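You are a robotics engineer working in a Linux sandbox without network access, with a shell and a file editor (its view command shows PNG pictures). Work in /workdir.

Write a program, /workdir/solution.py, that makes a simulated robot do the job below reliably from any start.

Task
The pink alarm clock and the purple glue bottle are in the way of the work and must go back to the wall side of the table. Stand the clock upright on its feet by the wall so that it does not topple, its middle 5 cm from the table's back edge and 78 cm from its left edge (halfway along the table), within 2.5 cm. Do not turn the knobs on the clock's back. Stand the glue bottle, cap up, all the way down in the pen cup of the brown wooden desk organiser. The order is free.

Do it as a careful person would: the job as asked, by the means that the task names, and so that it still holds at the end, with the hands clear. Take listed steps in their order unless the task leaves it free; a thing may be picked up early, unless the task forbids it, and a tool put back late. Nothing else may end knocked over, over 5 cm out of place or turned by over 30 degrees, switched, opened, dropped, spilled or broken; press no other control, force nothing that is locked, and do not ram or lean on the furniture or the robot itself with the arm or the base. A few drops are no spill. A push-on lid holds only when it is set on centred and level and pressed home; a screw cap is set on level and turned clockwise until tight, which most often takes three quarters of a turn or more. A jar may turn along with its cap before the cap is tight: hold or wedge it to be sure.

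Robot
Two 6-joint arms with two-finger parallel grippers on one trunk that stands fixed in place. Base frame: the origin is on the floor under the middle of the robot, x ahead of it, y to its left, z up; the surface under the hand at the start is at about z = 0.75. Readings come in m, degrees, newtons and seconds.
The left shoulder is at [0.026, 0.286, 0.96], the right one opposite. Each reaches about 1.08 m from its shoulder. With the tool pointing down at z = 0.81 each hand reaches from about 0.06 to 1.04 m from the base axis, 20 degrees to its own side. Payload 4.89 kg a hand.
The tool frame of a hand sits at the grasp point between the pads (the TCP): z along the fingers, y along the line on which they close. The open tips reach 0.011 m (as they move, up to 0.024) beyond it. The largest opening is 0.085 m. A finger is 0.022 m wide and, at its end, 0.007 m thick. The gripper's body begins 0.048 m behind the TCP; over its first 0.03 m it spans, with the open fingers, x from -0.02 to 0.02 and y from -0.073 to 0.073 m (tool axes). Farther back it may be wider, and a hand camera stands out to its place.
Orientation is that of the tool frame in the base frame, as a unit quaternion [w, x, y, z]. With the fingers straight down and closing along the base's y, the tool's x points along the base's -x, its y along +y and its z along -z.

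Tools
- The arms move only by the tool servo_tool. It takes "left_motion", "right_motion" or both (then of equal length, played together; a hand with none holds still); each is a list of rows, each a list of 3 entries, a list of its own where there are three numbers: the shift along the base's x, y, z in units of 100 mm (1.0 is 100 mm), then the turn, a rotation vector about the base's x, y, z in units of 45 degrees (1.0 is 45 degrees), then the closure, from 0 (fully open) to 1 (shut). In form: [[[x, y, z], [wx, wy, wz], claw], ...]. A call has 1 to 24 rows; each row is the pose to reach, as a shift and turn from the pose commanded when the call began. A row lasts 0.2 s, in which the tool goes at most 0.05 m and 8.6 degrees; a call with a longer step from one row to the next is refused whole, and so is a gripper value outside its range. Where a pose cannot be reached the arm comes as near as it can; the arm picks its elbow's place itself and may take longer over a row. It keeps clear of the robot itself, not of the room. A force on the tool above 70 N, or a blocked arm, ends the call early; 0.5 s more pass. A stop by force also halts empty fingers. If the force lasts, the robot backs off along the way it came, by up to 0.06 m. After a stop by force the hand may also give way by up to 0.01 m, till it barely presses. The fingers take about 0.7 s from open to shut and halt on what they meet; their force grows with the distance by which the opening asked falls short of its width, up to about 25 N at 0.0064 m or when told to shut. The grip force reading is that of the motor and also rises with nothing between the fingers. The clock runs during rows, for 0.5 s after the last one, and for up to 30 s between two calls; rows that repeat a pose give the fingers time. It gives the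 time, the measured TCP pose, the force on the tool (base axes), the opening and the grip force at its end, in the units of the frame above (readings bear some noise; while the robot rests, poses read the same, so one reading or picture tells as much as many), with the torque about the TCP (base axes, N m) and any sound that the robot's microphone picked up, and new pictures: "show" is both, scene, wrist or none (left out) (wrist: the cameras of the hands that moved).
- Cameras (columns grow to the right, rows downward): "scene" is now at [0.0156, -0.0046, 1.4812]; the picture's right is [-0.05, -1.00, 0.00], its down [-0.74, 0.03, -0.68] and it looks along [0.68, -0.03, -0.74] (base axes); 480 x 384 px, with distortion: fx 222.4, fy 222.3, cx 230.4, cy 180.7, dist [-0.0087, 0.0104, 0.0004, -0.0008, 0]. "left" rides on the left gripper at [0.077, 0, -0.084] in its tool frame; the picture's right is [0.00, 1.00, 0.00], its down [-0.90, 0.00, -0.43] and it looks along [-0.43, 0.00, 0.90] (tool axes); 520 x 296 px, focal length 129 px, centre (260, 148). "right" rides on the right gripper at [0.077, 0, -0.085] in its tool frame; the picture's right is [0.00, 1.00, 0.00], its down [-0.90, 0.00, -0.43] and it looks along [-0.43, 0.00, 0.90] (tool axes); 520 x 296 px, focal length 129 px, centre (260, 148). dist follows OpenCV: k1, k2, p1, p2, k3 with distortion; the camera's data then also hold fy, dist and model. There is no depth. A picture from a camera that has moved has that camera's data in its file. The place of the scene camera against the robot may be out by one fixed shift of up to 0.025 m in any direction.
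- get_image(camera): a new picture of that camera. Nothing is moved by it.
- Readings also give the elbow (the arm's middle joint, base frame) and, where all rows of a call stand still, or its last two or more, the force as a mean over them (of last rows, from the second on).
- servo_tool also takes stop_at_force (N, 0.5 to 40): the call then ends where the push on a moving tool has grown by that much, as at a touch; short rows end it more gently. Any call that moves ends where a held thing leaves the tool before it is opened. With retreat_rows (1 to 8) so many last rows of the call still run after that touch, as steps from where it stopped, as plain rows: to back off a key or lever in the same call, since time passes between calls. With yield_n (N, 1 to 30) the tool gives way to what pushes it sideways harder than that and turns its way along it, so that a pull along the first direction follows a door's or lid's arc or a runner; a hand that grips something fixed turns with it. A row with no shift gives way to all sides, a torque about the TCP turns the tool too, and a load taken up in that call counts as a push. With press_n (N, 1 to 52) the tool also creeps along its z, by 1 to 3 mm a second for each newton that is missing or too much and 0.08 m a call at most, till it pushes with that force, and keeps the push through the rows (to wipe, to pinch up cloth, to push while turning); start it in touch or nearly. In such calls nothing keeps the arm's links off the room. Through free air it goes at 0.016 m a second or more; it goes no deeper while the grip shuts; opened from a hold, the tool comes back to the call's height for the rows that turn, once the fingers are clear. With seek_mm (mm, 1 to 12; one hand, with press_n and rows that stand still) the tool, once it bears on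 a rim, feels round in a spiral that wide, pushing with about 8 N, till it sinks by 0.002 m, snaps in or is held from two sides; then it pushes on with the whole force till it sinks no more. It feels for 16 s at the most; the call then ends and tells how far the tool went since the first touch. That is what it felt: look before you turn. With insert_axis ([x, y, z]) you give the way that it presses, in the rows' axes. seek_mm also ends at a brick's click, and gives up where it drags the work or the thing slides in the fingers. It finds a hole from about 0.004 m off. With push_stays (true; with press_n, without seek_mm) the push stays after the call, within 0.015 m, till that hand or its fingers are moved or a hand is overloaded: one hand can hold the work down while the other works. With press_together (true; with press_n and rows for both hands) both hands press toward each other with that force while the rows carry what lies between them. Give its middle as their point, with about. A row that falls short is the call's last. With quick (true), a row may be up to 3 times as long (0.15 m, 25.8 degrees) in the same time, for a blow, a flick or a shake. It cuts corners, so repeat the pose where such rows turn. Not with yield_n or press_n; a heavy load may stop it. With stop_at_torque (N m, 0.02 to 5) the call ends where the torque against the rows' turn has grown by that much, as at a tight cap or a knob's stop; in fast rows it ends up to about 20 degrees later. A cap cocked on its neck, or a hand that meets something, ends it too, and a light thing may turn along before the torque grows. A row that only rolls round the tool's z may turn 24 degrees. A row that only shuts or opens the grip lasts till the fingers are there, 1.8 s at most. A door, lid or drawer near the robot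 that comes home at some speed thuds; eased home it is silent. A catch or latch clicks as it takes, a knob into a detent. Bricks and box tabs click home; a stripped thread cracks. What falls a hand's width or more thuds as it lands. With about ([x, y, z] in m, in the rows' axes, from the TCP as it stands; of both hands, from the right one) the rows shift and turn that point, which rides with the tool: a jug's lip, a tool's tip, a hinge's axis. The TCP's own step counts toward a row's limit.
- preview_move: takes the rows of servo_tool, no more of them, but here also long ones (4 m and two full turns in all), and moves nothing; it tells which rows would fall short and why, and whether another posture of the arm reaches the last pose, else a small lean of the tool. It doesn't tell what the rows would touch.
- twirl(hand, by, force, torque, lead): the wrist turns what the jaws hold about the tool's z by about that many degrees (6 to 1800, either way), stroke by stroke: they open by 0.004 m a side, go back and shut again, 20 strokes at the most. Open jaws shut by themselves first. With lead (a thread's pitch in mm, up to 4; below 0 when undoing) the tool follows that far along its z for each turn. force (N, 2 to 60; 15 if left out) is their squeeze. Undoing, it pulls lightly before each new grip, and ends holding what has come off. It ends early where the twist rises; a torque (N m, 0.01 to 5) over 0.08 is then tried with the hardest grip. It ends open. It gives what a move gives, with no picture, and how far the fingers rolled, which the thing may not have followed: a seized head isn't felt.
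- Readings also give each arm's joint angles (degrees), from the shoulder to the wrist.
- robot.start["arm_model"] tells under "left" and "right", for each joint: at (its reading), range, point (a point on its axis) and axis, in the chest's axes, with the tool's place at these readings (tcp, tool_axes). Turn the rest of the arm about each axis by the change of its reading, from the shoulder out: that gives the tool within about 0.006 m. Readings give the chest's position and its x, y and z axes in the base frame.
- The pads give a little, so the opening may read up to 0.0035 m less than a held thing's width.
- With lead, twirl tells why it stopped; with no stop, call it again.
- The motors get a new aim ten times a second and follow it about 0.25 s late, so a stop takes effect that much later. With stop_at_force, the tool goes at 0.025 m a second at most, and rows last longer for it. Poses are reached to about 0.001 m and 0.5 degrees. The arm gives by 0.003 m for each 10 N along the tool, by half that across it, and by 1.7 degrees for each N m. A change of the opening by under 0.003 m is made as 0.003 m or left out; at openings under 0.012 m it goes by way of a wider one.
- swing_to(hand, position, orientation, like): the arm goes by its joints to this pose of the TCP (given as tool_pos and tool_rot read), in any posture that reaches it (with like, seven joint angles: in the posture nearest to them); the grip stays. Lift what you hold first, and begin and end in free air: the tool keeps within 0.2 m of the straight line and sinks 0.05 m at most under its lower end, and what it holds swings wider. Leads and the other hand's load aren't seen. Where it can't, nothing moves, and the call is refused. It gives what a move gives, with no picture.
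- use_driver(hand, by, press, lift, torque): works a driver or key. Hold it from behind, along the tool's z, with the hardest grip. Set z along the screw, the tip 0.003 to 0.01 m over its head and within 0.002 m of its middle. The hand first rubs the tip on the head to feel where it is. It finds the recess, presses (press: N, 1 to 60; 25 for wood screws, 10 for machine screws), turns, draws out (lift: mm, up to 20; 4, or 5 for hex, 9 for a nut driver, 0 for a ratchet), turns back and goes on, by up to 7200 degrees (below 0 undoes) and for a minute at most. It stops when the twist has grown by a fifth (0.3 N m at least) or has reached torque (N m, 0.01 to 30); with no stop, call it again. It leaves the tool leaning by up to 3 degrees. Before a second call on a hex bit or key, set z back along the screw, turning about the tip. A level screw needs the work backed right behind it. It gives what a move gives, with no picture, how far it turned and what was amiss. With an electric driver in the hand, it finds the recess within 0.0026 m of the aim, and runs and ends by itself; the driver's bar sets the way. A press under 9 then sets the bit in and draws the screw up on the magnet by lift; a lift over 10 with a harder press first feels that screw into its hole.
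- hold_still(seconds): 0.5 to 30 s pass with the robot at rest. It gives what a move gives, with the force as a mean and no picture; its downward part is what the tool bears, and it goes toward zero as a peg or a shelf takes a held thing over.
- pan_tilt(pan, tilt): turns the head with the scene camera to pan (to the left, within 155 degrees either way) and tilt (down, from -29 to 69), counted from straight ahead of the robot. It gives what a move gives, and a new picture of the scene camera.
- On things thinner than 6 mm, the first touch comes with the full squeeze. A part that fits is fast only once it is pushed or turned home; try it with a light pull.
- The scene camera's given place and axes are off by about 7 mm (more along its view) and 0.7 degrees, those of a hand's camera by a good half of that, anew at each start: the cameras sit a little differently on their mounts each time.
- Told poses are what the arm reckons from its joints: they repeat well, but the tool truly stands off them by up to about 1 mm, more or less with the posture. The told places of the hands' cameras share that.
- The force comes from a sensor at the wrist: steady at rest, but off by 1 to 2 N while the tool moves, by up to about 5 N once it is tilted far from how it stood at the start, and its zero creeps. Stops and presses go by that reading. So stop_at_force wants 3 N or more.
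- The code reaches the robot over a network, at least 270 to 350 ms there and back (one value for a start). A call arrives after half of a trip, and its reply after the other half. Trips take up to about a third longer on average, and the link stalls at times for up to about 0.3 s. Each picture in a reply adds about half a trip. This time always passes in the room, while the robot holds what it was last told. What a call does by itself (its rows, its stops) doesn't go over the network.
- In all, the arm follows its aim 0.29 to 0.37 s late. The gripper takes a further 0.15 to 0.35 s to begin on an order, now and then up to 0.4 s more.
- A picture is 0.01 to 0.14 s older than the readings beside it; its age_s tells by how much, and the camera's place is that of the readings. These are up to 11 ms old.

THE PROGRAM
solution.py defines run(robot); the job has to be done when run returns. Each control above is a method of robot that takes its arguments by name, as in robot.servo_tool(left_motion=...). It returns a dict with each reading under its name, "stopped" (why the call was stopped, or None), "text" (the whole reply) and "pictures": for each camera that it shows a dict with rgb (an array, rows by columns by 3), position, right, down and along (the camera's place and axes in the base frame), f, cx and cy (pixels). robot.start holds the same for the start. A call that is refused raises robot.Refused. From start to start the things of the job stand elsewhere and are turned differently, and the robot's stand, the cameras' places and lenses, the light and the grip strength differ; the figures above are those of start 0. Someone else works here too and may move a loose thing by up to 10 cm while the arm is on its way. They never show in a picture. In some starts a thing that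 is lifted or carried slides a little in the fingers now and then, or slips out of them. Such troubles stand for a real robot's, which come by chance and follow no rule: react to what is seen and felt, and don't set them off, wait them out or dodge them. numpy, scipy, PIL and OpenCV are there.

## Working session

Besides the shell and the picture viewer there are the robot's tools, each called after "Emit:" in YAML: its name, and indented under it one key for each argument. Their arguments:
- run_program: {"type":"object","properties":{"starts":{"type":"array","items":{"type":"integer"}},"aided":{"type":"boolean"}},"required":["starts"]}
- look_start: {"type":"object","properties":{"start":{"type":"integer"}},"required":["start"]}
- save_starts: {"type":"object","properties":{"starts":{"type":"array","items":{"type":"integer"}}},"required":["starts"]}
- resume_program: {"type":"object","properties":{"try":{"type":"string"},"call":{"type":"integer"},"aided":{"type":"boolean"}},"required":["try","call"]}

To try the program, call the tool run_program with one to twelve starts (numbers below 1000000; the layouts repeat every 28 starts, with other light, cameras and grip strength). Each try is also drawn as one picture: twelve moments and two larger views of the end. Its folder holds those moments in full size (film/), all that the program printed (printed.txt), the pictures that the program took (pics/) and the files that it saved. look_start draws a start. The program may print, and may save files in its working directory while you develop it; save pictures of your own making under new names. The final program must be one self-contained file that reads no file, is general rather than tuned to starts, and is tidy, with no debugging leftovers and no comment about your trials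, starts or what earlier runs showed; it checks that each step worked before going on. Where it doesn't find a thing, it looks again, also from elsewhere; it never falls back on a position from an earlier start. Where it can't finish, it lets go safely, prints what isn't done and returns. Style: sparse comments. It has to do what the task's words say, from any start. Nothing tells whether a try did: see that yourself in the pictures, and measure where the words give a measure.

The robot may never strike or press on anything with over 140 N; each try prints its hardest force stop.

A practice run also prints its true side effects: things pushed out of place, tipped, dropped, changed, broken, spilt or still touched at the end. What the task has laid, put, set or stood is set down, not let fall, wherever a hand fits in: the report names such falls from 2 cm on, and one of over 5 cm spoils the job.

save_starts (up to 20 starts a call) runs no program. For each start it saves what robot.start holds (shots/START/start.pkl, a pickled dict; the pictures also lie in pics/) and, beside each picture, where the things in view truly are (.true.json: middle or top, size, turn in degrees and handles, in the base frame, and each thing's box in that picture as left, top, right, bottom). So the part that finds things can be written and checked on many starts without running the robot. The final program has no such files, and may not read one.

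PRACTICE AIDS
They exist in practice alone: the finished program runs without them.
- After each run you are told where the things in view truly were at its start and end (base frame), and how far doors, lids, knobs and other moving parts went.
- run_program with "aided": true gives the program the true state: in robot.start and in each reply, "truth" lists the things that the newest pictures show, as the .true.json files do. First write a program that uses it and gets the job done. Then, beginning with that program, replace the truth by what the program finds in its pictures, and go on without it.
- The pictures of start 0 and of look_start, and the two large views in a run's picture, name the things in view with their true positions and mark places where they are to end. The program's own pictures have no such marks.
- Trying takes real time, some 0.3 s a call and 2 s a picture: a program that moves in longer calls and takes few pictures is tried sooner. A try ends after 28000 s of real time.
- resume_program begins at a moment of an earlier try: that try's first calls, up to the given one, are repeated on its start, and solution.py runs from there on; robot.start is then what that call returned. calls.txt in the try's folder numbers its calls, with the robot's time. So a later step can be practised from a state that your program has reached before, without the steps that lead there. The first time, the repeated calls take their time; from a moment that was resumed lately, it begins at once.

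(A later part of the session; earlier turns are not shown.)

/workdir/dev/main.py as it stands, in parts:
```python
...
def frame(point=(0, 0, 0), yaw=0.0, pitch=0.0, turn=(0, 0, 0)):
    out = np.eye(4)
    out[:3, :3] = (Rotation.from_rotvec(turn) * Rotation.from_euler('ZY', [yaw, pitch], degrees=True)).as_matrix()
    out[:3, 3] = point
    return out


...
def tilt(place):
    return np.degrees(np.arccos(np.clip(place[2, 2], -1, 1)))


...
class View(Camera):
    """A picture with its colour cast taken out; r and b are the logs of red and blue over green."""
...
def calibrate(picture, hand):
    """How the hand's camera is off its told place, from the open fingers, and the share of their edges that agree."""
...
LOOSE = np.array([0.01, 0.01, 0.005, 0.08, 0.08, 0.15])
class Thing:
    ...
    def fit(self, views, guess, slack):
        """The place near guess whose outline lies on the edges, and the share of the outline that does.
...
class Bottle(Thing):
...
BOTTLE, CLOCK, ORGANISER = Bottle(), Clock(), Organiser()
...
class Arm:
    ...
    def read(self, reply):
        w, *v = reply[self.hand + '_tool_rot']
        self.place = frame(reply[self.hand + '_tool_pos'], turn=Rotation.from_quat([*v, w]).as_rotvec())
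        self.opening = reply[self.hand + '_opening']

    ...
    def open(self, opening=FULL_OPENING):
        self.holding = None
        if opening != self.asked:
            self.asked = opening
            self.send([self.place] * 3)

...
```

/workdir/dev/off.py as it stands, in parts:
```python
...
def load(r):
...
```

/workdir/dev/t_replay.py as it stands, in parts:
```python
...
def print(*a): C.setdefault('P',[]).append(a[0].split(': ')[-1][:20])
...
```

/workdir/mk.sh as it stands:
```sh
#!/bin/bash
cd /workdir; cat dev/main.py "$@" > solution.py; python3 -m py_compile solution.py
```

View /tmp/b.png

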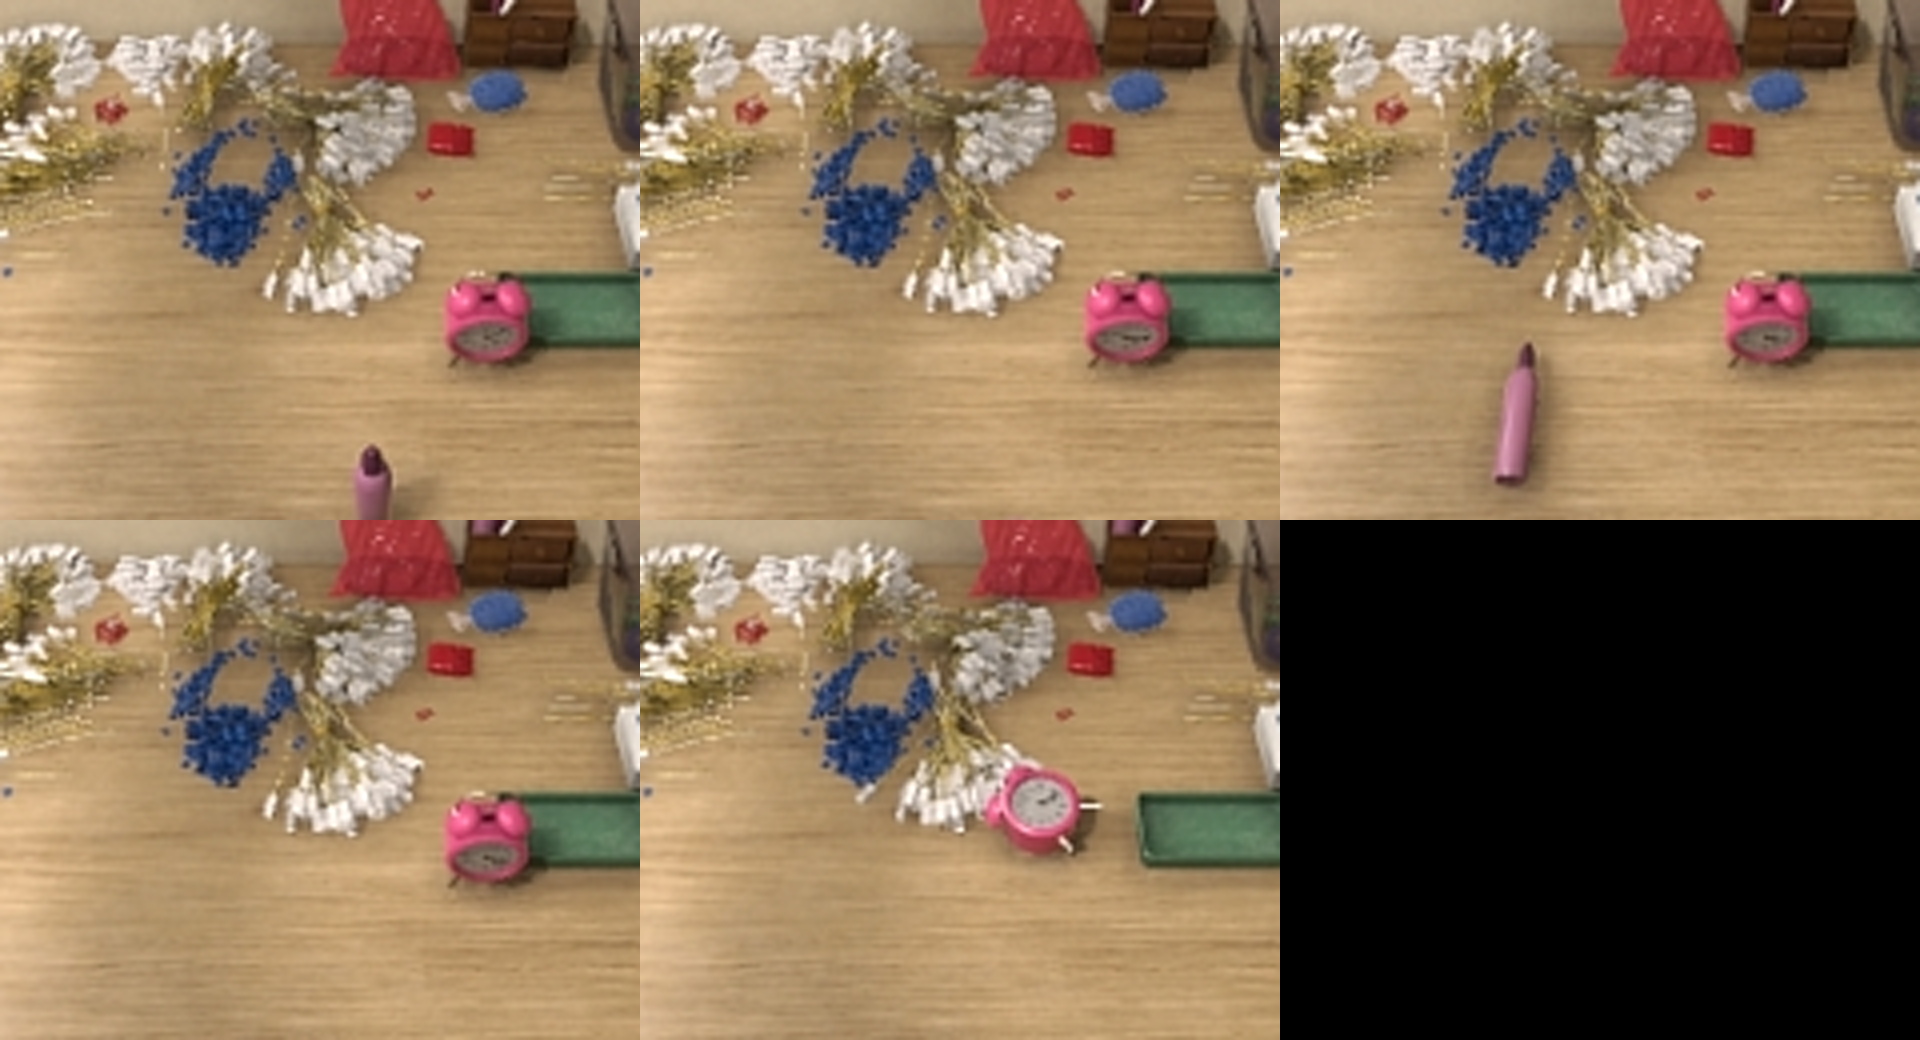

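View /tmp/a.png

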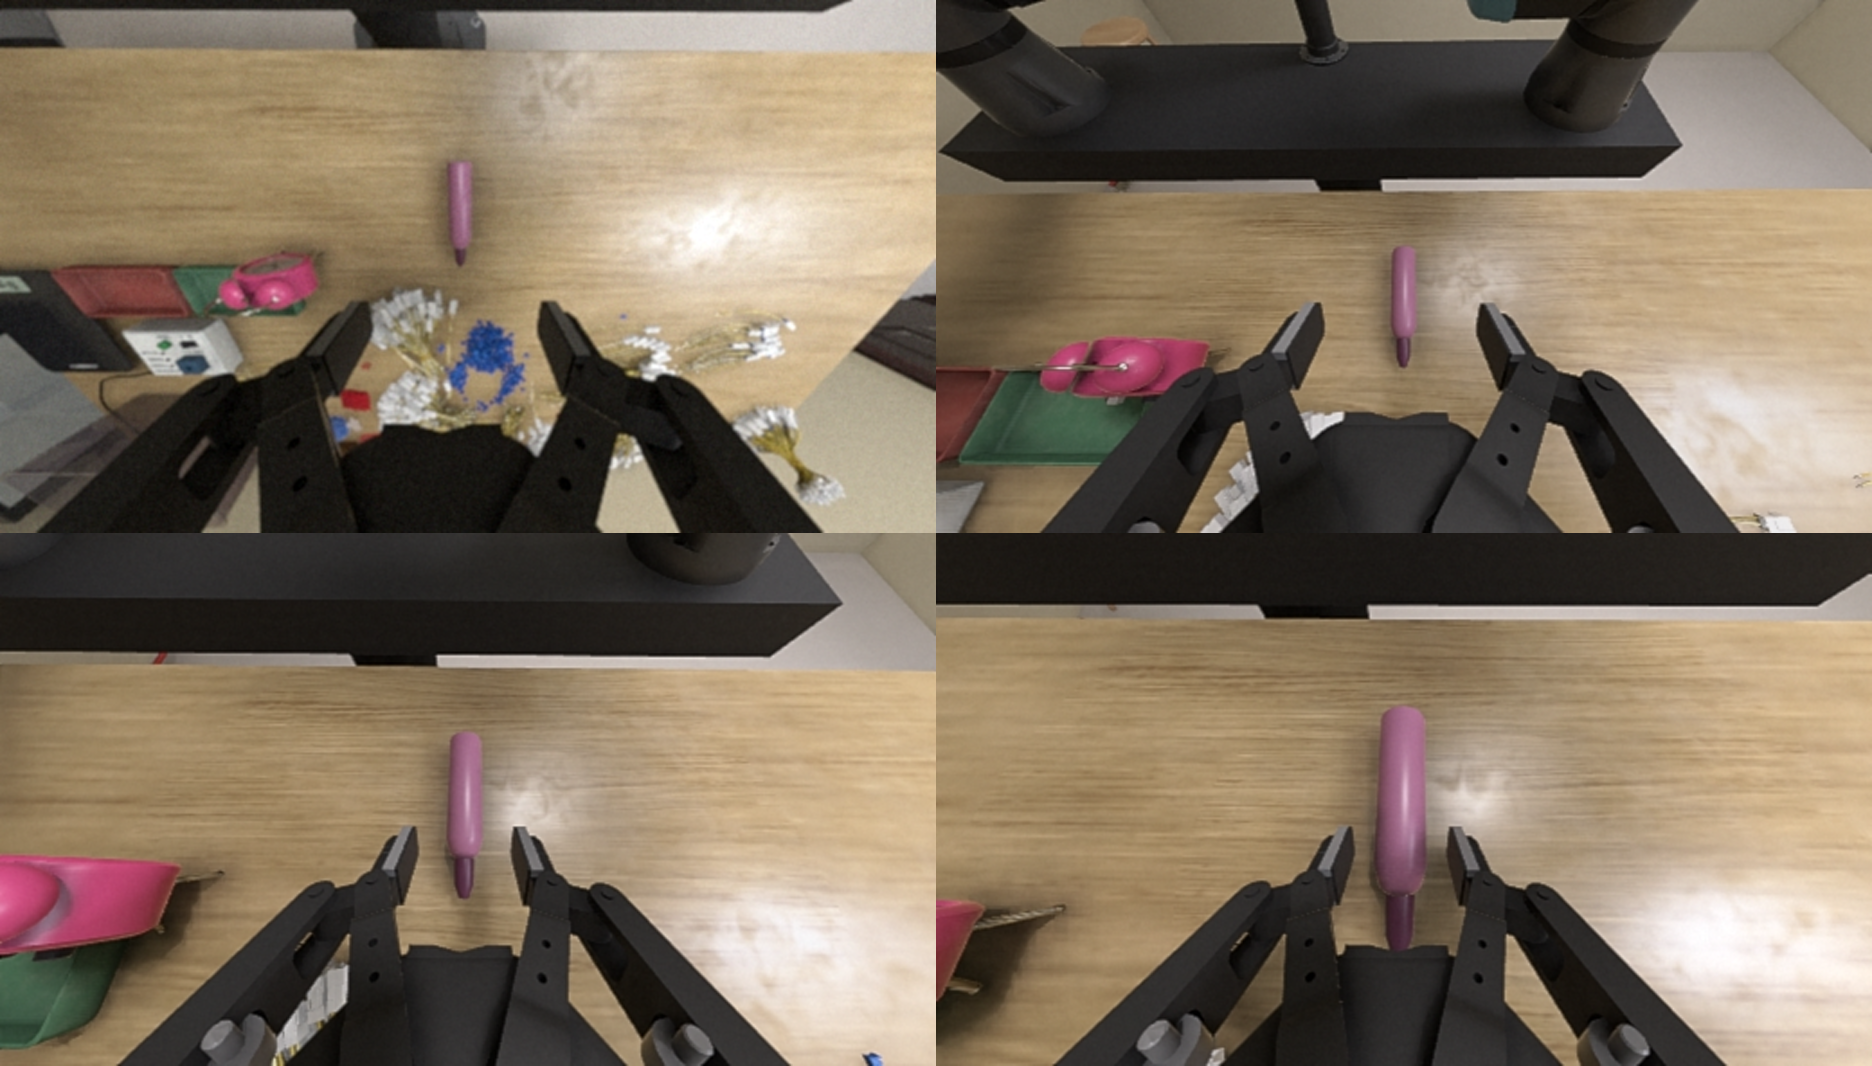

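```bash
cd /workdir; cat > dev/t_dark.py <<'E'
import pickle,sys,numpy as np,re
exec(open('/workdir/dev/main.py').read())
V={'old':lambda s,v:v.pinkness-0.7*v.green,
   'clip60':lambda s,v:v.pinkness-0.7*np.maximum(v.green,60),
   'clip80':lambda s,v:v.pinkness-0.7*np.maximum(v.green,80),
   'abs60':lambda s,v:v.pinkness-0.7*np.abs(v.green-60),
   'abs75':lambda s,v:v.pinkness-0.7*np.abs(v.green-75),
   'pink':lambda s,v:v.pinkness,
   'ratio':lambda s,v:150*(v.r+0.55*v.b),
   'pink.3':lambda s,v:v.pinkness-0.3*v.green,}
cases=[]
for d,ks,start in (('046_start18',(42,99,102,105,190,279,282,357,360,441,444),(0.205,0.019,176)),('046_start18',(461,466,469,472),(0.381,0.151,0)),('041_start2',(29,32,35,57,60),(0.387,-0.122,-37))):
    L=pickle.load(open(f'/workdir/runs/{d}/calls.pkl','rb'))
    fix={}
    for k in (3,4):
        (n,p),=L[k][2]['pictures'].items(); fix[n]=calibrate(p,n)[0]
    cases.append(([View(p,fix[n]) for k in ks for n,p in L[k][2]['pictures'].items()],frame([start[0],start[1],0.765],start[2],90)))
for name,f in V.items():
    Bottle.contrast=f
    print(name)
    for vs,g in cases:
        o=[]
        for v in vs:
            p,q=BOTTLE.fit([v],g,LOOSE); p,q=BOTTLE.fit([v],p,LOOSE); o.append('%+3.0f/%3.0f/%.1f'%((p[2,3]-.765)*1000,tilt(p),q))
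        print('   ',' '.join(o))
E
python3 dev/t_dark.py
```

```text
old
     +3/ 85/0.9  +3/ 89/0.8 +10/ 81/0.8 +19/ 70/0.9 +12/ 83/0.8 +12/ 76/0.8 +18/ 68/0.7 +13/ 77/0.8  +8/ 83/0.7 +15/ 80/0.7 +22/ 71/0.8
     +5/ 96/1.0  +5/ 88/1.0  +5/ 86/1.0  +2/ 88/1.0
     +7/ 95/1.0  +5/ 88/1.0  +6/ 87/1.0  +6/ 87/1.0  +4/ 89/1.0
clip60
     +2/ 86/0.9 +13/ 83/0.7 +27/ 73/0.9 +24/ 71/0.7 +13/ 80/0.8 +25/ 69/0.8 +19/ 92/0.3 +27/ 72/0.8  +9/ 84/0.8 +15/ 79/0.8 +25/ 67/0.8
     +5/ 95/1.0  +6/ 88/1.0  +6/ 85/1.0  +4/ 85/0.9
     +8/ 94/1.0  +7/ 87/1.0  +7/ 85/1.0  +7/ 86/1.0  +3/ 89/1.0
clip80
     -1/ 84/1.0 +17/ 79/0.7 +26/ 72/0.9 +26/ 73/0.8 +14/ 79/0.9 +26/ 69/0.8 +25/ 70/0.7 +28/ 72/0.8  +7/ 86/0.7 +17/ 77/0.8 +26/ 68/0.9
     +7/ 93/1.0  +6/ 88/1.0  +7/ 85/1.0  +1/ 90/0.9
     +7/ 93/1.0  +3/ 89/1.0  +5/ 87/1.0  +7/ 86/1.0  +3/ 90/1.0
abs60
     -4/ 86/0.8 +14/ 84/0.6 +29/ 74/0.9 +24/ 71/0.8  +9/ 83/0.7 +25/ 72/0.8 +27/ 85/0.4 +31/ 76/0.7 +10/ 83/0.6 +13/ 81/0.7 +19/ 75/0.5
     +6/ 95/1.0  +6/ 88/1.0  +7/ 85/1.0  +5/ 84/0.9
    +10/ 91/0.9  +8/ 87/1.0  +8/ 84/0.9  +8/ 86/0.9  +7/ 84/0.9
abs75
     -7/ 86/1.0 +14/ 85/0.6 +29/ 74/0.9 +28/ 73/0.8  +9/ 84/0.7 +25/ 74/0.8 +24/ 91/0.5 +30/ 74/0.8 +13/ 81/0.5 +13/ 81/0.8 +12/ 81/0.5
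     +7/ 93/1.0  +7/ 88/1.0  +7/ 85/0.9  -2/ 94/0.9
    +10/ 91/0.9  +0/ 89/0.9  +2/ 90/0.9  +3/ 90/0.8  +2/ 91/0.8
pink
     +0/ 83/1.0 +24/ 76/1.0 +26/ 71/1.0 +26/ 72/0.9 +16/ 77/1.0 +26/ 72/0.9 +10/ 87/0.3 +26/ 71/1.0  +7/ 87/0.7 +20/ 73/1.0 +26/ 68/1.0
     -4/ 93/1.0  -2/ 91/1.0  -0/ 91/1.0  -1/ 92/1.0
     -2/ 92/1.0  -1/ 90/1.0  +1/ 90/1.0  +1/ 90/1.0  +2/ 91/1.0
ratio
     +5/ 86/0.8 +17/ 85/0.6 +20/ 84/0.6 +26/ 71/0.7 +15/ 82/0.7 +29/ 74/0.7 +10/ 77/0.4 +26/ 71/0.7  +2/ 92/0.7 +19/ 77/0.6 +26/ 68/0.8
     +3/ 97/1.0  +1/ 90/1.0  +1/ 90/1.0  -0/ 92/1.0
     +7/ 96/1.0  +1/ 89/1.0  +2/ 89/1.0  +2/ 90/1.0  +2/ 90/1.0
pink.3
     +2/ 85/1.0 +15/ 78/0.8 +21/ 69/0.9 +22/ 71/0.9 +15/ 79/0.9 +25/ 70/0.9 +12/ 77/0.4 +20/ 72/0.8  +7/ 85/0.7 +19/ 75/0.9 +24/ 69/0.9
     +1/ 95/1.0  +3/ 89/1.0  +3/ 88/1.0  +2/ 89/1.0
     +4/ 94/1.0  +4/ 89/1.0  +5/ 88/1.0  +5/ 88/1.0  +3/ 89/1.0
```

```bash
cd /workdir; ./mk.sh; cmp solution.py dev/final_045.py && cmp solution.py runs/045_start18/solution.py && echo identical
```

```text
identical
```

Emit:
run_program:
  starts: [130,131,132,133,134,135,136,137,138,139]

```text
start 130: the program ran to its end; ended at 146 s after 75 calls; force stops 0; side effects: none; picture: runs/047_start130/film.png
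truly, at the start (base frame, m): alarm clock middle [0.46, -0.091, 0.821], turned -90.0 degrees; work table middle [0.599, 0.12, 0.375], turned -90.0 degrees; glue bottle middle [0.283, 0.018, 0.818], turned 35.0 degrees; organiser pen cup top [0.966, -0.134, 0.754], turned -90.0 degrees; checker power switch middle [0.588, -0.297, 0.791], turned to -12.0 degrees (shut -12.0, open 12.0); checker test key middle [0.588, -0.335, 0.794], slid to -0.0 (shut 0.0, open 0.003); clip checker middle [0.615, -0.335, 0.778], turned -90.0 degrees; flexible wire lead middle [0.678, -0.312, 0.754], turned -178.0 degrees; flexible wire lead middle [0.691, -0.318, 0.754], turned 179.0 degrees; flexible wire lead middle [0.704, -0.324, 0.754], turned 177.0 degrees; flexible wire lead middle [0.717, -0.33, 0.754], turned 175.0 degrees; flexible wire lead middle [0.73, -0.312, 0.754], turned 173.0 degrees; retainer clip middle [0.594, 0.203, 0.767], turned -91.0 degrees; retainer clip middle [0.599, 0.186, 0.765], turned -82.0 degrees; retainer clip middle [0.628, 0.193, 0.776], turned 36.0 degrees; retainer clip middle [0.588, 0.174, 0.76], turned 62.0 degrees
truly, at the end (base frame, m): alarm clock middle [0.954, 0.124, 0.821], turned -88.0 degrees; work table middle [0.599, 0.12, 0.375], turned -90.0 degrees; glue bottle middle [0.969, -0.129, 0.822], turned 78.0 degrees; organiser pen cup top [0.965, -0.135, 0.754], turned -90.0 degrees
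truly, parts that move: checker power switch turns from -12 (shut) to 12 (open) degrees: -12 at the start, -12 to -12 on the way, -12 at the end; checker test key slides from 0 (shut) to 3 (open) mm: -0 at the start, -0 to -0 on the way, -0 at the end; organiser upper drawer slides from 0 (shut) to 42 (open) mm: 0 at the start, 0 to 0 on the way, 0 at the end; organiser lower drawer slides from 0 (shut) to 42 (open) mm: 0 at the start, 0 to 0 on the way, 0 at the end

start 131: the program ran to its end; ended at 149 s after 76 calls; force stops 0; side effects: none; picture: runs/047_start131/film.png
truly, at the start (base frame, m): alarm clock middle [0.46, -0.091, 0.821], turned -90.0 degrees; work table middle [0.599, 0.12, 0.375], turned -90.0 degrees; glue bottle middle [0.315, 0.004, 0.818], turned -58.0 degrees; organiser pen cup top [0.966, -0.134, 0.754], turned -90.0 degrees; checker power switch middle [0.588, -0.297, 0.791], turned to -12.0 degrees (shut -12.0, open 12.0); checker test key middle [0.588, -0.335, 0.794], slid to -0.0 (shut 0.0, open 0.003); flexible wire lead middle [0.776, 0.086, 0.788], turned 141.0 degrees; flexible wire lead middle [0.784, 0.071, 0.786], turned 149.0 degrees; clip checker middle [0.615, -0.335, 0.778], turned -90.0 degrees; pass tray middle [0.503, -0.197, 0.763], turned -90.0 degrees; flexible wire lead middle [0.789, 0.052, 0.788], turned 156.0 degrees; flexible wire lead middle [0.772, 0.046, 0.785], turned 158.0 degrees; stiff wire lead middle [0.74, 0.382, 0.769], turned -173.0 degrees; flexible wire lead middle [0.913, 0.262, 0.788], turned -83.0 degrees; flexible wire lead middle [0.861, 0.325, 0.754], turned -72.0 degrees; flexible wire lead middle [0.541, 0.136, 0.754], turned 80.0 degrees
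truly, at the end (base frame, m): alarm clock middle [0.953, 0.121, 0.821], turned -89.0 degrees; work table middle [0.599, 0.12, 0.375], turned -90.0 degrees; glue bottle middle [0.968, -0.129, 0.822], turned -15.0 degrees; organiser pen cup top [0.966, -0.134, 0.754], turned -90.0 degrees
truly, parts that move: checker power switch turns from -12 (shut) to 12 (open) degrees: -12 at the start, -12 to -12 on the way, -12 at the end; checker test key slides from 0 (shut) to 3 (open) mm: -0 at the start, -0 to -0 on the way, -0 at the end; organiser upper drawer slides from 0 (shut) to 42 (open) mm: 0 at the start, 0 to 0 on the way, 0 at the end; organiser lower drawer slides from 0 (shut) to 42 (open) mm: 0 at the start, 0 to 0 on the way, 0 at the end

start 132: the program ran to its end; ended at 146 s after 76 calls; force stops 0; side effects: none; picture: runs/047_start132/film.png
truly, at the start (base frame, m): alarm clock middle [0.46, -0.041, 0.821], turned -90.0 degrees; work table middle [0.599, 0.17, 0.375], turned -90.0 degrees; glue bottle middle [0.368, -0.034, 0.818], turned -44.0 degrees; organiser pen cup top [0.966, -0.084, 0.754], turned -90.0 degrees; checker power switch middle [0.588, -0.247, 0.791], turned to -12.0 degrees (shut -12.0, open 12.0); checker test key middle [0.588, -0.285, 0.794], slid to -0.0 (shut 0.0, open 0.003); clip checker middle [0.615, -0.285, 0.778], turned -90.0 degrees; flexible wire lead middle [0.678, -0.262, 0.754], turned -178.0 degrees; flexible wire lead middle [0.691, -0.268, 0.754], turned 179.0 degrees; flexible wire lead middle [0.704, -0.274, 0.754], turned 177.0 degrees; flexible wire lead middle [0.717, -0.28, 0.754], turned 175.0 degrees; flexible wire lead middle [0.73, -0.262, 0.754], turned 173.0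 degrees; pass tray middle [0.503, -0.147, 0.763], turned -90.0 degrees; clock time knob middle [0.483, -0.057, 0.813], turned to -0.0 degrees (shut 0.0, open 360.0); alarm switch middle [0.482, -0.036, 0.831], slid to 0.0 (shut 0.0, open 0.009); rework tray middle [0.503, -0.327, 0.763], turned -90.0 degrees
truly, at the end (base frame, m): alarm clock middle [0.954, 0.173, 0.821], turned -89.0 degrees; work table middle [0.599, 0.17, 0.375], turned -90.0 degrees; glue bottle middle [0.966, -0.083, 0.822], turned -5.0 degrees; organiser pen cup top [0.966, -0.084, 0.754], turned -90.0 degrees
truly, parts that move: checker power switch turns from -12 (shut) to 12 (open) degrees: -12 at the start, -12 to -12 on the way, -12 at the end; checker test key slides from 0 (shut) to 3 (open) mm: -0 at the start, -0 to -0 on the way, -0 at the end; clock time knob turns from 0 (shut) to 360 (open) degrees: -0 at the start, -0 to -0 on the way, -0 at the end; alarm switch slides from 0 (shut) to 9 (open) mm: 0 at the start, 0 to 0 on the way, 0 at the end; organiser upper drawer slides from 0 (shut) to 42 (open) mm: 0 at the start, 0 to 0 on the way, 0 at the end; organiser lower drawer slides from 0 (shut) to 42 (open) mm: 0 at the start, 0 to 0 on the way, 0 at the end

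start 133: the program ran to its end; ended at 145 s after 76 calls; force stops 0; side effects: none; picture: runs/047_start133/film.png
truly, at the start (base frame, m): alarm clock middle [0.46, -0.091, 0.821], turned -90.0 degrees; work table middle [0.599, 0.12, 0.375], turned -90.0 degrees; glue bottle middle [0.422, 0.261, 0.818], turned 82.0 degrees; organiser pen cup top [0.966, -0.134, 0.754], turned -90.0 degrees; checker power switch middle [0.588, -0.297, 0.791], turned to -12.0 degrees (shut -12.0, open 12.0); checker test key middle [0.588, -0.335, 0.794], slid to -0.0 (shut 0.0, open 0.003); clock time knob middle [0.483, -0.107, 0.813], turned to -0.0 degrees (shut 0.0, open 360.0); clip checker middle [0.615, -0.335, 0.778], turned -90.0 degrees; pass tray middle [0.503, -0.197, 0.763], turned -90.0 degrees; clock alarm knob middle [0.483, -0.075, 0.813], turned to -0.0 degrees (shut 0.0, open 360.0); rework tray middle [0.503, -0.377, 0.763], turned -90.0 degrees; flexible wire lead middle [0.678, -0.312, 0.754], turned -178.0 degrees; flexible wire lead middle [0.691, -0.318, 0.754], turned 179.0 degrees; flexible wire lead middle [0.704, -0.324, 0.754], turned 177.0 degrees; flexible wire lead middle [0.717, -0.33, 0.754], turned 175.0 degrees; glue bottle cap middle [0.422, 0.261, 0.88], turned 82.0 degrees
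truly, at the end (base frame, m): alarm clock middle [0.956, 0.123, 0.821], turned -89.0 degrees; work table middle [0.599, 0.12, 0.375], turned -90.0 degrees; glue bottle middle [0.966, -0.129, 0.822], turned 19.0 degrees; organiser pen cup top [0.966, -0.134, 0.754], turned -90.0 degrees
truly, parts that move: checker power switch turns from -12 (shut) to 12 (open) degrees: -12 at the start, -12 to -12 on the way, -12 at the end; checker test key slides from 0 (shut) to 3 (open) mm: -0 at the start, -0 to -0 on the way, -0 at the end; clock time knob turns from 0 (shut) to 360 (open) degrees: -0 at the start, -0 to -0 on the way, -0 at the end; clock alarm knob turns from 0 (shut) to 360 (open) degrees: -0 at the start, -0 to -0 on the way, -0 at the end; organiser upper drawer slides from 0 (shut) to 42 (open) mm: 0 at the start, 0 to 0 on the way, 0 at the end; organiser lower drawer slides from 0 (shut) to 42 (open) mm: 0 at the start, 0 to 0 on the way, 0 at the end

start 134: the program ran to its end; ended at 183 s after 95 calls; force stops 0; side effects: none; picture: runs/047_start134/film.png
truly, at the start (base frame, m): alarm clock middle [0.46, -0.141, 0.821], turned -90.0 degrees; work table middle [0.599, 0.07, 0.375], turned -90.0 degrees; glue bottle middle [0.374, 0.162, 0.818], turned 39.0 degrees; organiser pen cup top [0.966, -0.184, 0.754], turned -90.0 degrees; checker power switch middle [0.588, -0.347, 0.791], turned to -12.0 degrees (shut -12.0, open 12.0); glue bottle cap middle [0.374, 0.162, 0.88], turned 39.0 degrees; checker test key middle [0.588, -0.385, 0.794], slid to -0.0 (shut 0.0, open 0.003); clip checker middle [0.615, -0.385, 0.778], turned -90.0 degrees; flexible wire lead middle [0.678, -0.362, 0.754], turned -178.0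 degrees; alarm switch middle [0.482, -0.136, 0.831], slid to 0.0 (shut 0.0, open 0.009); clock time knob middle [0.483, -0.157, 0.813], turned to -0.0 degrees (shut 0.0, open 360.0); flexible wire lead middle [0.691, -0.368, 0.754], turned 179.0 degrees; flexible wire lead middle [0.704, -0.374, 0.754], turned 177.0 degrees; pass tray middle [0.503, -0.247, 0.763], turned -90.0 degrees; flexible wire lead middle [0.73, -0.362, 0.754], turned 173.0 degrees; flexible wire lead middle [0.717, -0.38, 0.754], turned 175.0 degrees
truly, at the end (base frame, m): alarm clock middle [0.953, 0.075, 0.821], turned -90.0 degrees; work table middle [0.599, 0.07, 0.375], turned -90.0 degrees; glue bottle middle [0.967, -0.178, 0.822], turned 48.0 degrees; organiser pen cup top [0.966, -0.184, 0.754], turned -90.0 degrees
truly, parts that move: checker power switch turns from -12 (shut) to 12 (open) degrees: -12 at the start, -12 to -12 on the way, -12 at the end; checker test key slides from 0 (shut) to 3 (open) mm: -0 at the start, -0 to -0 on the way, -0 at the end; alarm switch slides from 0 (shut) to 9 (open) mm: 0 at the start, 0 to 0 on the way, 0 at the end; clock time knob turns from 0 (shut) to 360 (open) degrees: -0 at the start, -0 to -0 on the way, -0 at the end; clock alarm knob turns from 0 (shut) to 360 (open) degrees: -0 at the start, -0 to -0 on the way, -0 at the end; organiser upper drawer slides from 0 (shut) to 42 (open) mm: 0 at the start, 0 to 0 on the way, 0 at the end; organiser lower drawer slides from 0 (shut) to 42 (open) mm: 0 at the start, 0 to 0 on the way, 0 at the end
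standing the alarm clock by the wall: it slipped out of the fingers

start 135: the program ran to its end; ended at 154 s after 77 calls; force stops 0; side effects: none; picture: runs/047_start135/film.png
truly, at the start (base frame, m): alarm clock middle [0.46, -0.091, 0.821], turned -90.0 degrees; work table middle [0.599, 0.12, 0.375], turned -90.0 degrees; glue bottle middle [0.229, 0.223, 0.818], turned -98.0 degrees; organiser pen cup top [0.966, -0.134, 0.754], turned -90.0 degrees; clock time knob middle [0.483, -0.107, 0.813], turned to -0.0 degrees (shut 0.0, open 360.0); checker power switch middle [0.588, -0.297, 0.791], turned to -12.0 degrees (shut -12.0, open 12.0); checker test key middle [0.588, -0.335, 0.794], slid to -0.0 (shut 0.0, open 0.003); pass tray middle [0.503, -0.197, 0.763], turned -90.0 degrees; clip checker middle [0.615, -0.335, 0.778], turned -90.0 degrees; flexible wire lead middle [0.541, 0.136, 0.754], turned 80.0 degrees; flexible wire lead middle [0.678, -0.312, 0.754], turned -178.0 degrees; flexible wire lead middle [0.691, -0.318, 0.754], turned 179.0 degrees; flexible wire lead middle [0.575, 0.01, 0.783], turned 122.0 degrees; flexible wire lead middle [0.601, 0.01, 0.775], turned 135.0 degrees; flexible wire lead middle [0.704, -0.324, 0.754], turned 177.0 degrees; glue bottle cap middle [0.229, 0.223, 0.88], turned -98.0 degrees
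truly, at the end (base frame, m): alarm clock middle [0.954, 0.124, 0.821], turned -90.0 degrees; work table middle [0.599, 0.12, 0.375], turned -90.0 degrees; glue bottle middle [0.968, -0.128, 0.822], turned 141.0 degrees; organiser pen cup top [0.966, -0.134, 0.754], turned -90.0 degrees
truly, parts that move: clock time knob turns from 0 (shut) to 360 (open) degrees: -0 at the start, -0 to -0 on the way, -0 at the end; checker power switch turns from -12 (shut) to 12 (open) degrees: -12 at the start, -12 to -12 on the way, -12 at the end; checker test key slides from 0 (shut) to 3 (open) mm: -0 at the start, -0 to -0 on the way, -0 at the end; organiser upper drawer slides from 0 (shut) to 42 (open) mm: 0 at the start, 0 to 0 on the way, 0 at the end; organiser lower drawer slides from 0 (shut) to 42 (open) mm: 0 at the start, 0 to 0 on the way, 0 at the end

start 136: the program ran to its end; ended at 182 s after 182 calls; force stops 0; side effects: none; picture: runs/047_start136/film.png
truly, at the start (base frame, m): alarm clock middle [0.51, -0.041, 0.821], turned -90.0 degrees; work table middle [0.649, 0.17, 0.375], turned -90.0 degrees; glue bottle middle [0.478, 0.263, 0.818], turned 70.0 degrees; organiser pen cup top [1.016, -0.084, 0.754], turned -90.0 degrees; glue bottle cap middle [0.478, 0.263, 0.88], turned 70.0 degrees; checker power switch middle [0.638, -0.247, 0.791], turned to -12.0 degrees (shut -12.0, open 12.0); checker test key middle [0.638, -0.285, 0.794], slid to -0.0 (shut 0.0, open 0.003); pass tray middle [0.553, -0.147, 0.763], turned -90.0 degrees; clip checker middle [0.665, -0.285, 0.778], turned -90.0 degrees; rework tray middle [0.553, -0.327, 0.763], turned -90.0 degrees; flexible wire lead middle [0.728, -0.262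, 0.754], turned -178.0 degrees; flexible wire lead middle [0.591, 0.186, 0.754], turned 80.0 degrees; flexible wire lead middle [0.741, -0.268, 0.754], turned 179.0 degrees; flexible wire lead middle [0.754, -0.274, 0.754], turned 177.0 degrees; flexible wire lead middle [0.767, -0.28, 0.754], turned 175.0 degrees; flexible wire lead middle [0.78, -0.262, 0.754], turned 173.0 degrees
truly, at the end (base frame, m): alarm clock middle [1.004, 0.173, 0.821], turned -89.0 degrees; work table middle [0.649, 0.17, 0.375], turned -90.0 degrees; glue bottle middle [1.017, -0.081, 0.822], turned 146.0 degrees; organiser pen cup top [1.016, -0.084, 0.754], turned -90.0 degrees
truly, parts that move: checker power switch turns from -12 (shut) to 12 (open) degrees: -12 at the start, -12 to -12 on the way, -12 at the end; checker test key slides from 0 (shut) to 3 (open) mm: -0 at the start, -0 to -0 on the way, -0 at the end; organiser upper drawer slides from 0 (shut) to 42 (open) mm: 0 at the start, 0 to 0 on the way, 0 at the end; organiser lower drawer slides from 0 (shut) to 42 (open) mm: 0 at the start, 0 to 0 on the way, 0 at the end

start 137: the program ran to its end; ended at 147 s after 76 calls; force stops 0; side effects: none; picture: runs/047_start137/film.png
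truly, at the start (base frame, m): alarm clock middle [0.51, -0.141, 0.821], turned -90.0 degrees; work table middle [0.649, 0.07, 0.375], turned -90.0 degrees; glue bottle middle [0.48, 0.234, 0.818], turned 15.0 degrees; organiser pen cup top [1.016, -0.184, 0.754], turned -90.0 degrees; glue bottle cap middle [0.48, 0.234, 0.88], turned 15.0 degrees; checker power switch middle [0.638, -0.347, 0.791], turned to -12.0 degrees (shut -12.0, open 12.0); checker test key middle [0.638, -0.385, 0.794], slid to -0.0 (shut 0.0, open 0.003); pass tray middle [0.553, -0.247, 0.763], turned -90.0 degrees; clip checker middle [0.665, -0.385, 0.778], turned -90.0 degrees; flexible wire lead middle [0.662, 0.412, 0.754], turned 26.0 degrees; rework tray middle [0.553, -0.427, 0.763], turned -90.0 degrees; flexible wire lead middle [0.591, 0.086, 0.754], turned 80.0 degrees; flexible wire lead middle [0.639, 0.444, 0.754], turned 1.0 degrees; flexible wire lead middle [0.666, 0.43, 0.754], turned -141.0 degrees; flexible wire lead middle [0.668, 0.447, 0.754], turned 34.0 degrees; stiff wire lead middle [0.745, 0.39, 0.77], turned -11.0 degrees
truly, at the end (base frame, m): alarm clock middle [1.005, 0.075, 0.821], turned -90.0 degrees; work table middle [0.649, 0.07, 0.375], turned -90.0 degrees; glue bottle middle [1.019, -0.18, 0.822], turned -30.0 degrees; organiser pen cup top [1.016, -0.184, 0.754], turned -90.0 degrees
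truly, parts that move: checker power switch turns from -12 (shut) to 12 (open) degrees: -12 at the start, -12 to -12 on the way, -12 at the end; checker test key slides from 0 (shut) to 3 (open) mm: -0 at the start, -0 to -0 on the way, -0 at the end; organiser upper drawer slides from 0 (shut) to 42 (open) mm: 0 at the start, 0 to 0 on the way, 0 at the end; organiser lower drawer slides from 0 (shut) to 42 (open) mm: 0 at the start, 0 to 0 on the way, 0 at the end

start 138: the program ran to its end; ended at 219 s after 200 calls; force stops 0; side effects: none; picture: runs/047_start138/film.png
truly, at the start (base frame, m): alarm clock middle [0.51, -0.041, 0.821], turned -90.0 degrees; work table middle [0.649, 0.17, 0.375], turned -90.0 degrees; glue bottle middle [0.463, 0.207, 0.818], turned -62.0 degrees; organiser pen cup top [1.016, -0.084, 0.754], turned -90.0 degrees; glue bottle cap middle [0.463, 0.207, 0.88], turned -62.0 degrees; pass tray middle [0.553, -0.147, 0.763], turned -90.0 degrees; checker power switch middle [0.638, -0.247, 0.791], turned to -12.0 degrees (shut -12.0, open 12.0); checker test key middle [0.638, -0.285, 0.794], slid to -0.0 (shut 0.0, open 0.003); clip checker middle [0.665, -0.285, 0.778], turned -90.0 degrees; rework tray middle [0.553, -0.327, 0.763], turned -90.0 degrees; flexible wire lead middle [0.591, 0.186, 0.754], turned 80.0 degrees; flexible wire lead middle [0.625, 0.059, 0.783], turned 122.0 degrees; flexible wire lead middle [0.651, 0.06, 0.775], turned 135.0 degrees; banded lead hank middle [0.661, 0.092, 0.769], turned -90.0 degrees; flexible wire lead middle [0.741, -0.268, 0.754], turned 179.0 degrees; flexible wire lead middle [0.754, -0.274, 0.754], turned 177.0 degrees
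truly, at the end (base frame, m): alarm clock middle [1.004, 0.174, 0.821], turned -90.0 degrees; work table middle [0.649, 0.17, 0.375], turned -90.0 degrees; glue bottle middle [1.016, -0.078, 0.822], turned -104.0 degrees; organiser pen cup top [1.016, -0.084, 0.754], turned -90.0 degrees
truly, parts that move: checker power switch turns from -12 (shut) to 12 (open) degrees: -12 at the start, -12 to -12 on the way, -12 at the end; checker test key slides from 0 (shut) to 3 (open) mm: -0 at the start, -0 to -0 on the way, -0 at the end; organiser upper drawer slides from 0 (shut) to 42 (open) mm: 0 at the start, 0 to 0 on the way, 0 at the end; organiser lower drawer slides from 0 (shut) to 42 (open) mm: 0 at the start, 0 to 0 on the way, 0 at the end
standing the alarm clock by the wall: it slipped out of the fingers

start 139: the program ran to its end; ended at 147 s after 76 calls; force stops 0; side effects: none; picture: runs/047_start139/film.png
truly, at the start (base frame, m): alarm clock middle [0.46, -0.091, 0.821], turned -90.0 degrees; work table middle [0.599, 0.12, 0.375], turned -90.0 degrees; glue bottle middle [0.398, 0.052, 0.818], turned 48.0 degrees; organiser pen cup top [0.966, -0.134, 0.754], turned -90.0 degrees; checker power switch middle [0.588, -0.297, 0.791], turned to -12.0 degrees (shut -12.0, open 12.0); checker test key middle [0.588, -0.335, 0.794], slid to -0.0 (shut 0.0, open 0.003); clip checker middle [0.615, -0.335, 0.778], turned -90.0 degrees; flexible wire lead middle [0.678, -0.312, 0.754], turned -178.0 degrees; flexible wire lead middle [0.691, -0.318, 0.754], turned 179.0 degrees; flexible wire lead middle [0.704, -0.324, 0.754], turned 177.0 degrees; flexible wire lead middle [0.73, -0.312, 0.754], turned 173.0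 degrees; flexible wire lead middle [0.717, -0.33, 0.754], turned 175.0 degrees; clock time knob middle [0.483, -0.107, 0.813], turned to -0.0 degrees (shut 0.0, open 360.0); insulating tape roll middle [0.8, -0.34, 0.763], turned -90.0 degrees; pass tray middle [0.503, -0.197, 0.763], turned -90.0 degrees; smoky storage box middle [0.835, -0.415, 0.825], turned -90.0 degrees
truly, at the end (base frame, m): alarm clock middle [0.957, 0.124, 0.821], turned -89.0 degrees; work table middle [0.599, 0.12, 0.375], turned -90.0 degrees; glue bottle middle [0.967, -0.128, 0.822], turned 49.0 degrees; organiser pen cup top [0.966, -0.134, 0.754], turned -90.0 degrees
truly, parts that move: checker power switch turns from -12 (shut) to 12 (open) degrees: -12 at the start, -12 to -12 on the way, -12 at the end; checker test key slides from 0 (shut) to 3 (open) mm: -0 at the start, -0 to -0 on the way, -0 at the end; clock time knob turns from 0 (shut) to 360 (open) degrees: -0 at the start, -0 to -0 on the way, -0 at the end; organiser upper drawer slides from 0 (shut) to 42 (open) mm: 0 at the start, 0 to 0 on the way, 0 at the end; organiser lower drawer slides from 0 (shut) to 42 (open) mm: 0 at the start, 0 to 0 on the way, 0 at the end
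```

```bash
cd /workdir && cmp solution.py dev/final_045.py && echo identical && wc -l solution.py && python3 -m py_compile solution.py && echo compiles && grep -nE "open\(|pickle|truth|imwrite|np\.save|\.load\(" solution.py; ls runs | tail -14
```

```text
identical
876 solution.py
compiles
528:    def open(self, opening=FULL_OPENING):
538:            self.open(min(FULL_OPENING, max(self.asked, self.opening + 0.008)))
540:        self.open()
726:        arm.open(thing.ajar)
046_start18
046_start23
046_start24
046_start26
047_start130
047_start131
047_start132
047_start133
047_start134
047_start135
047_start136
047_start137
047_start138
047_start139
```

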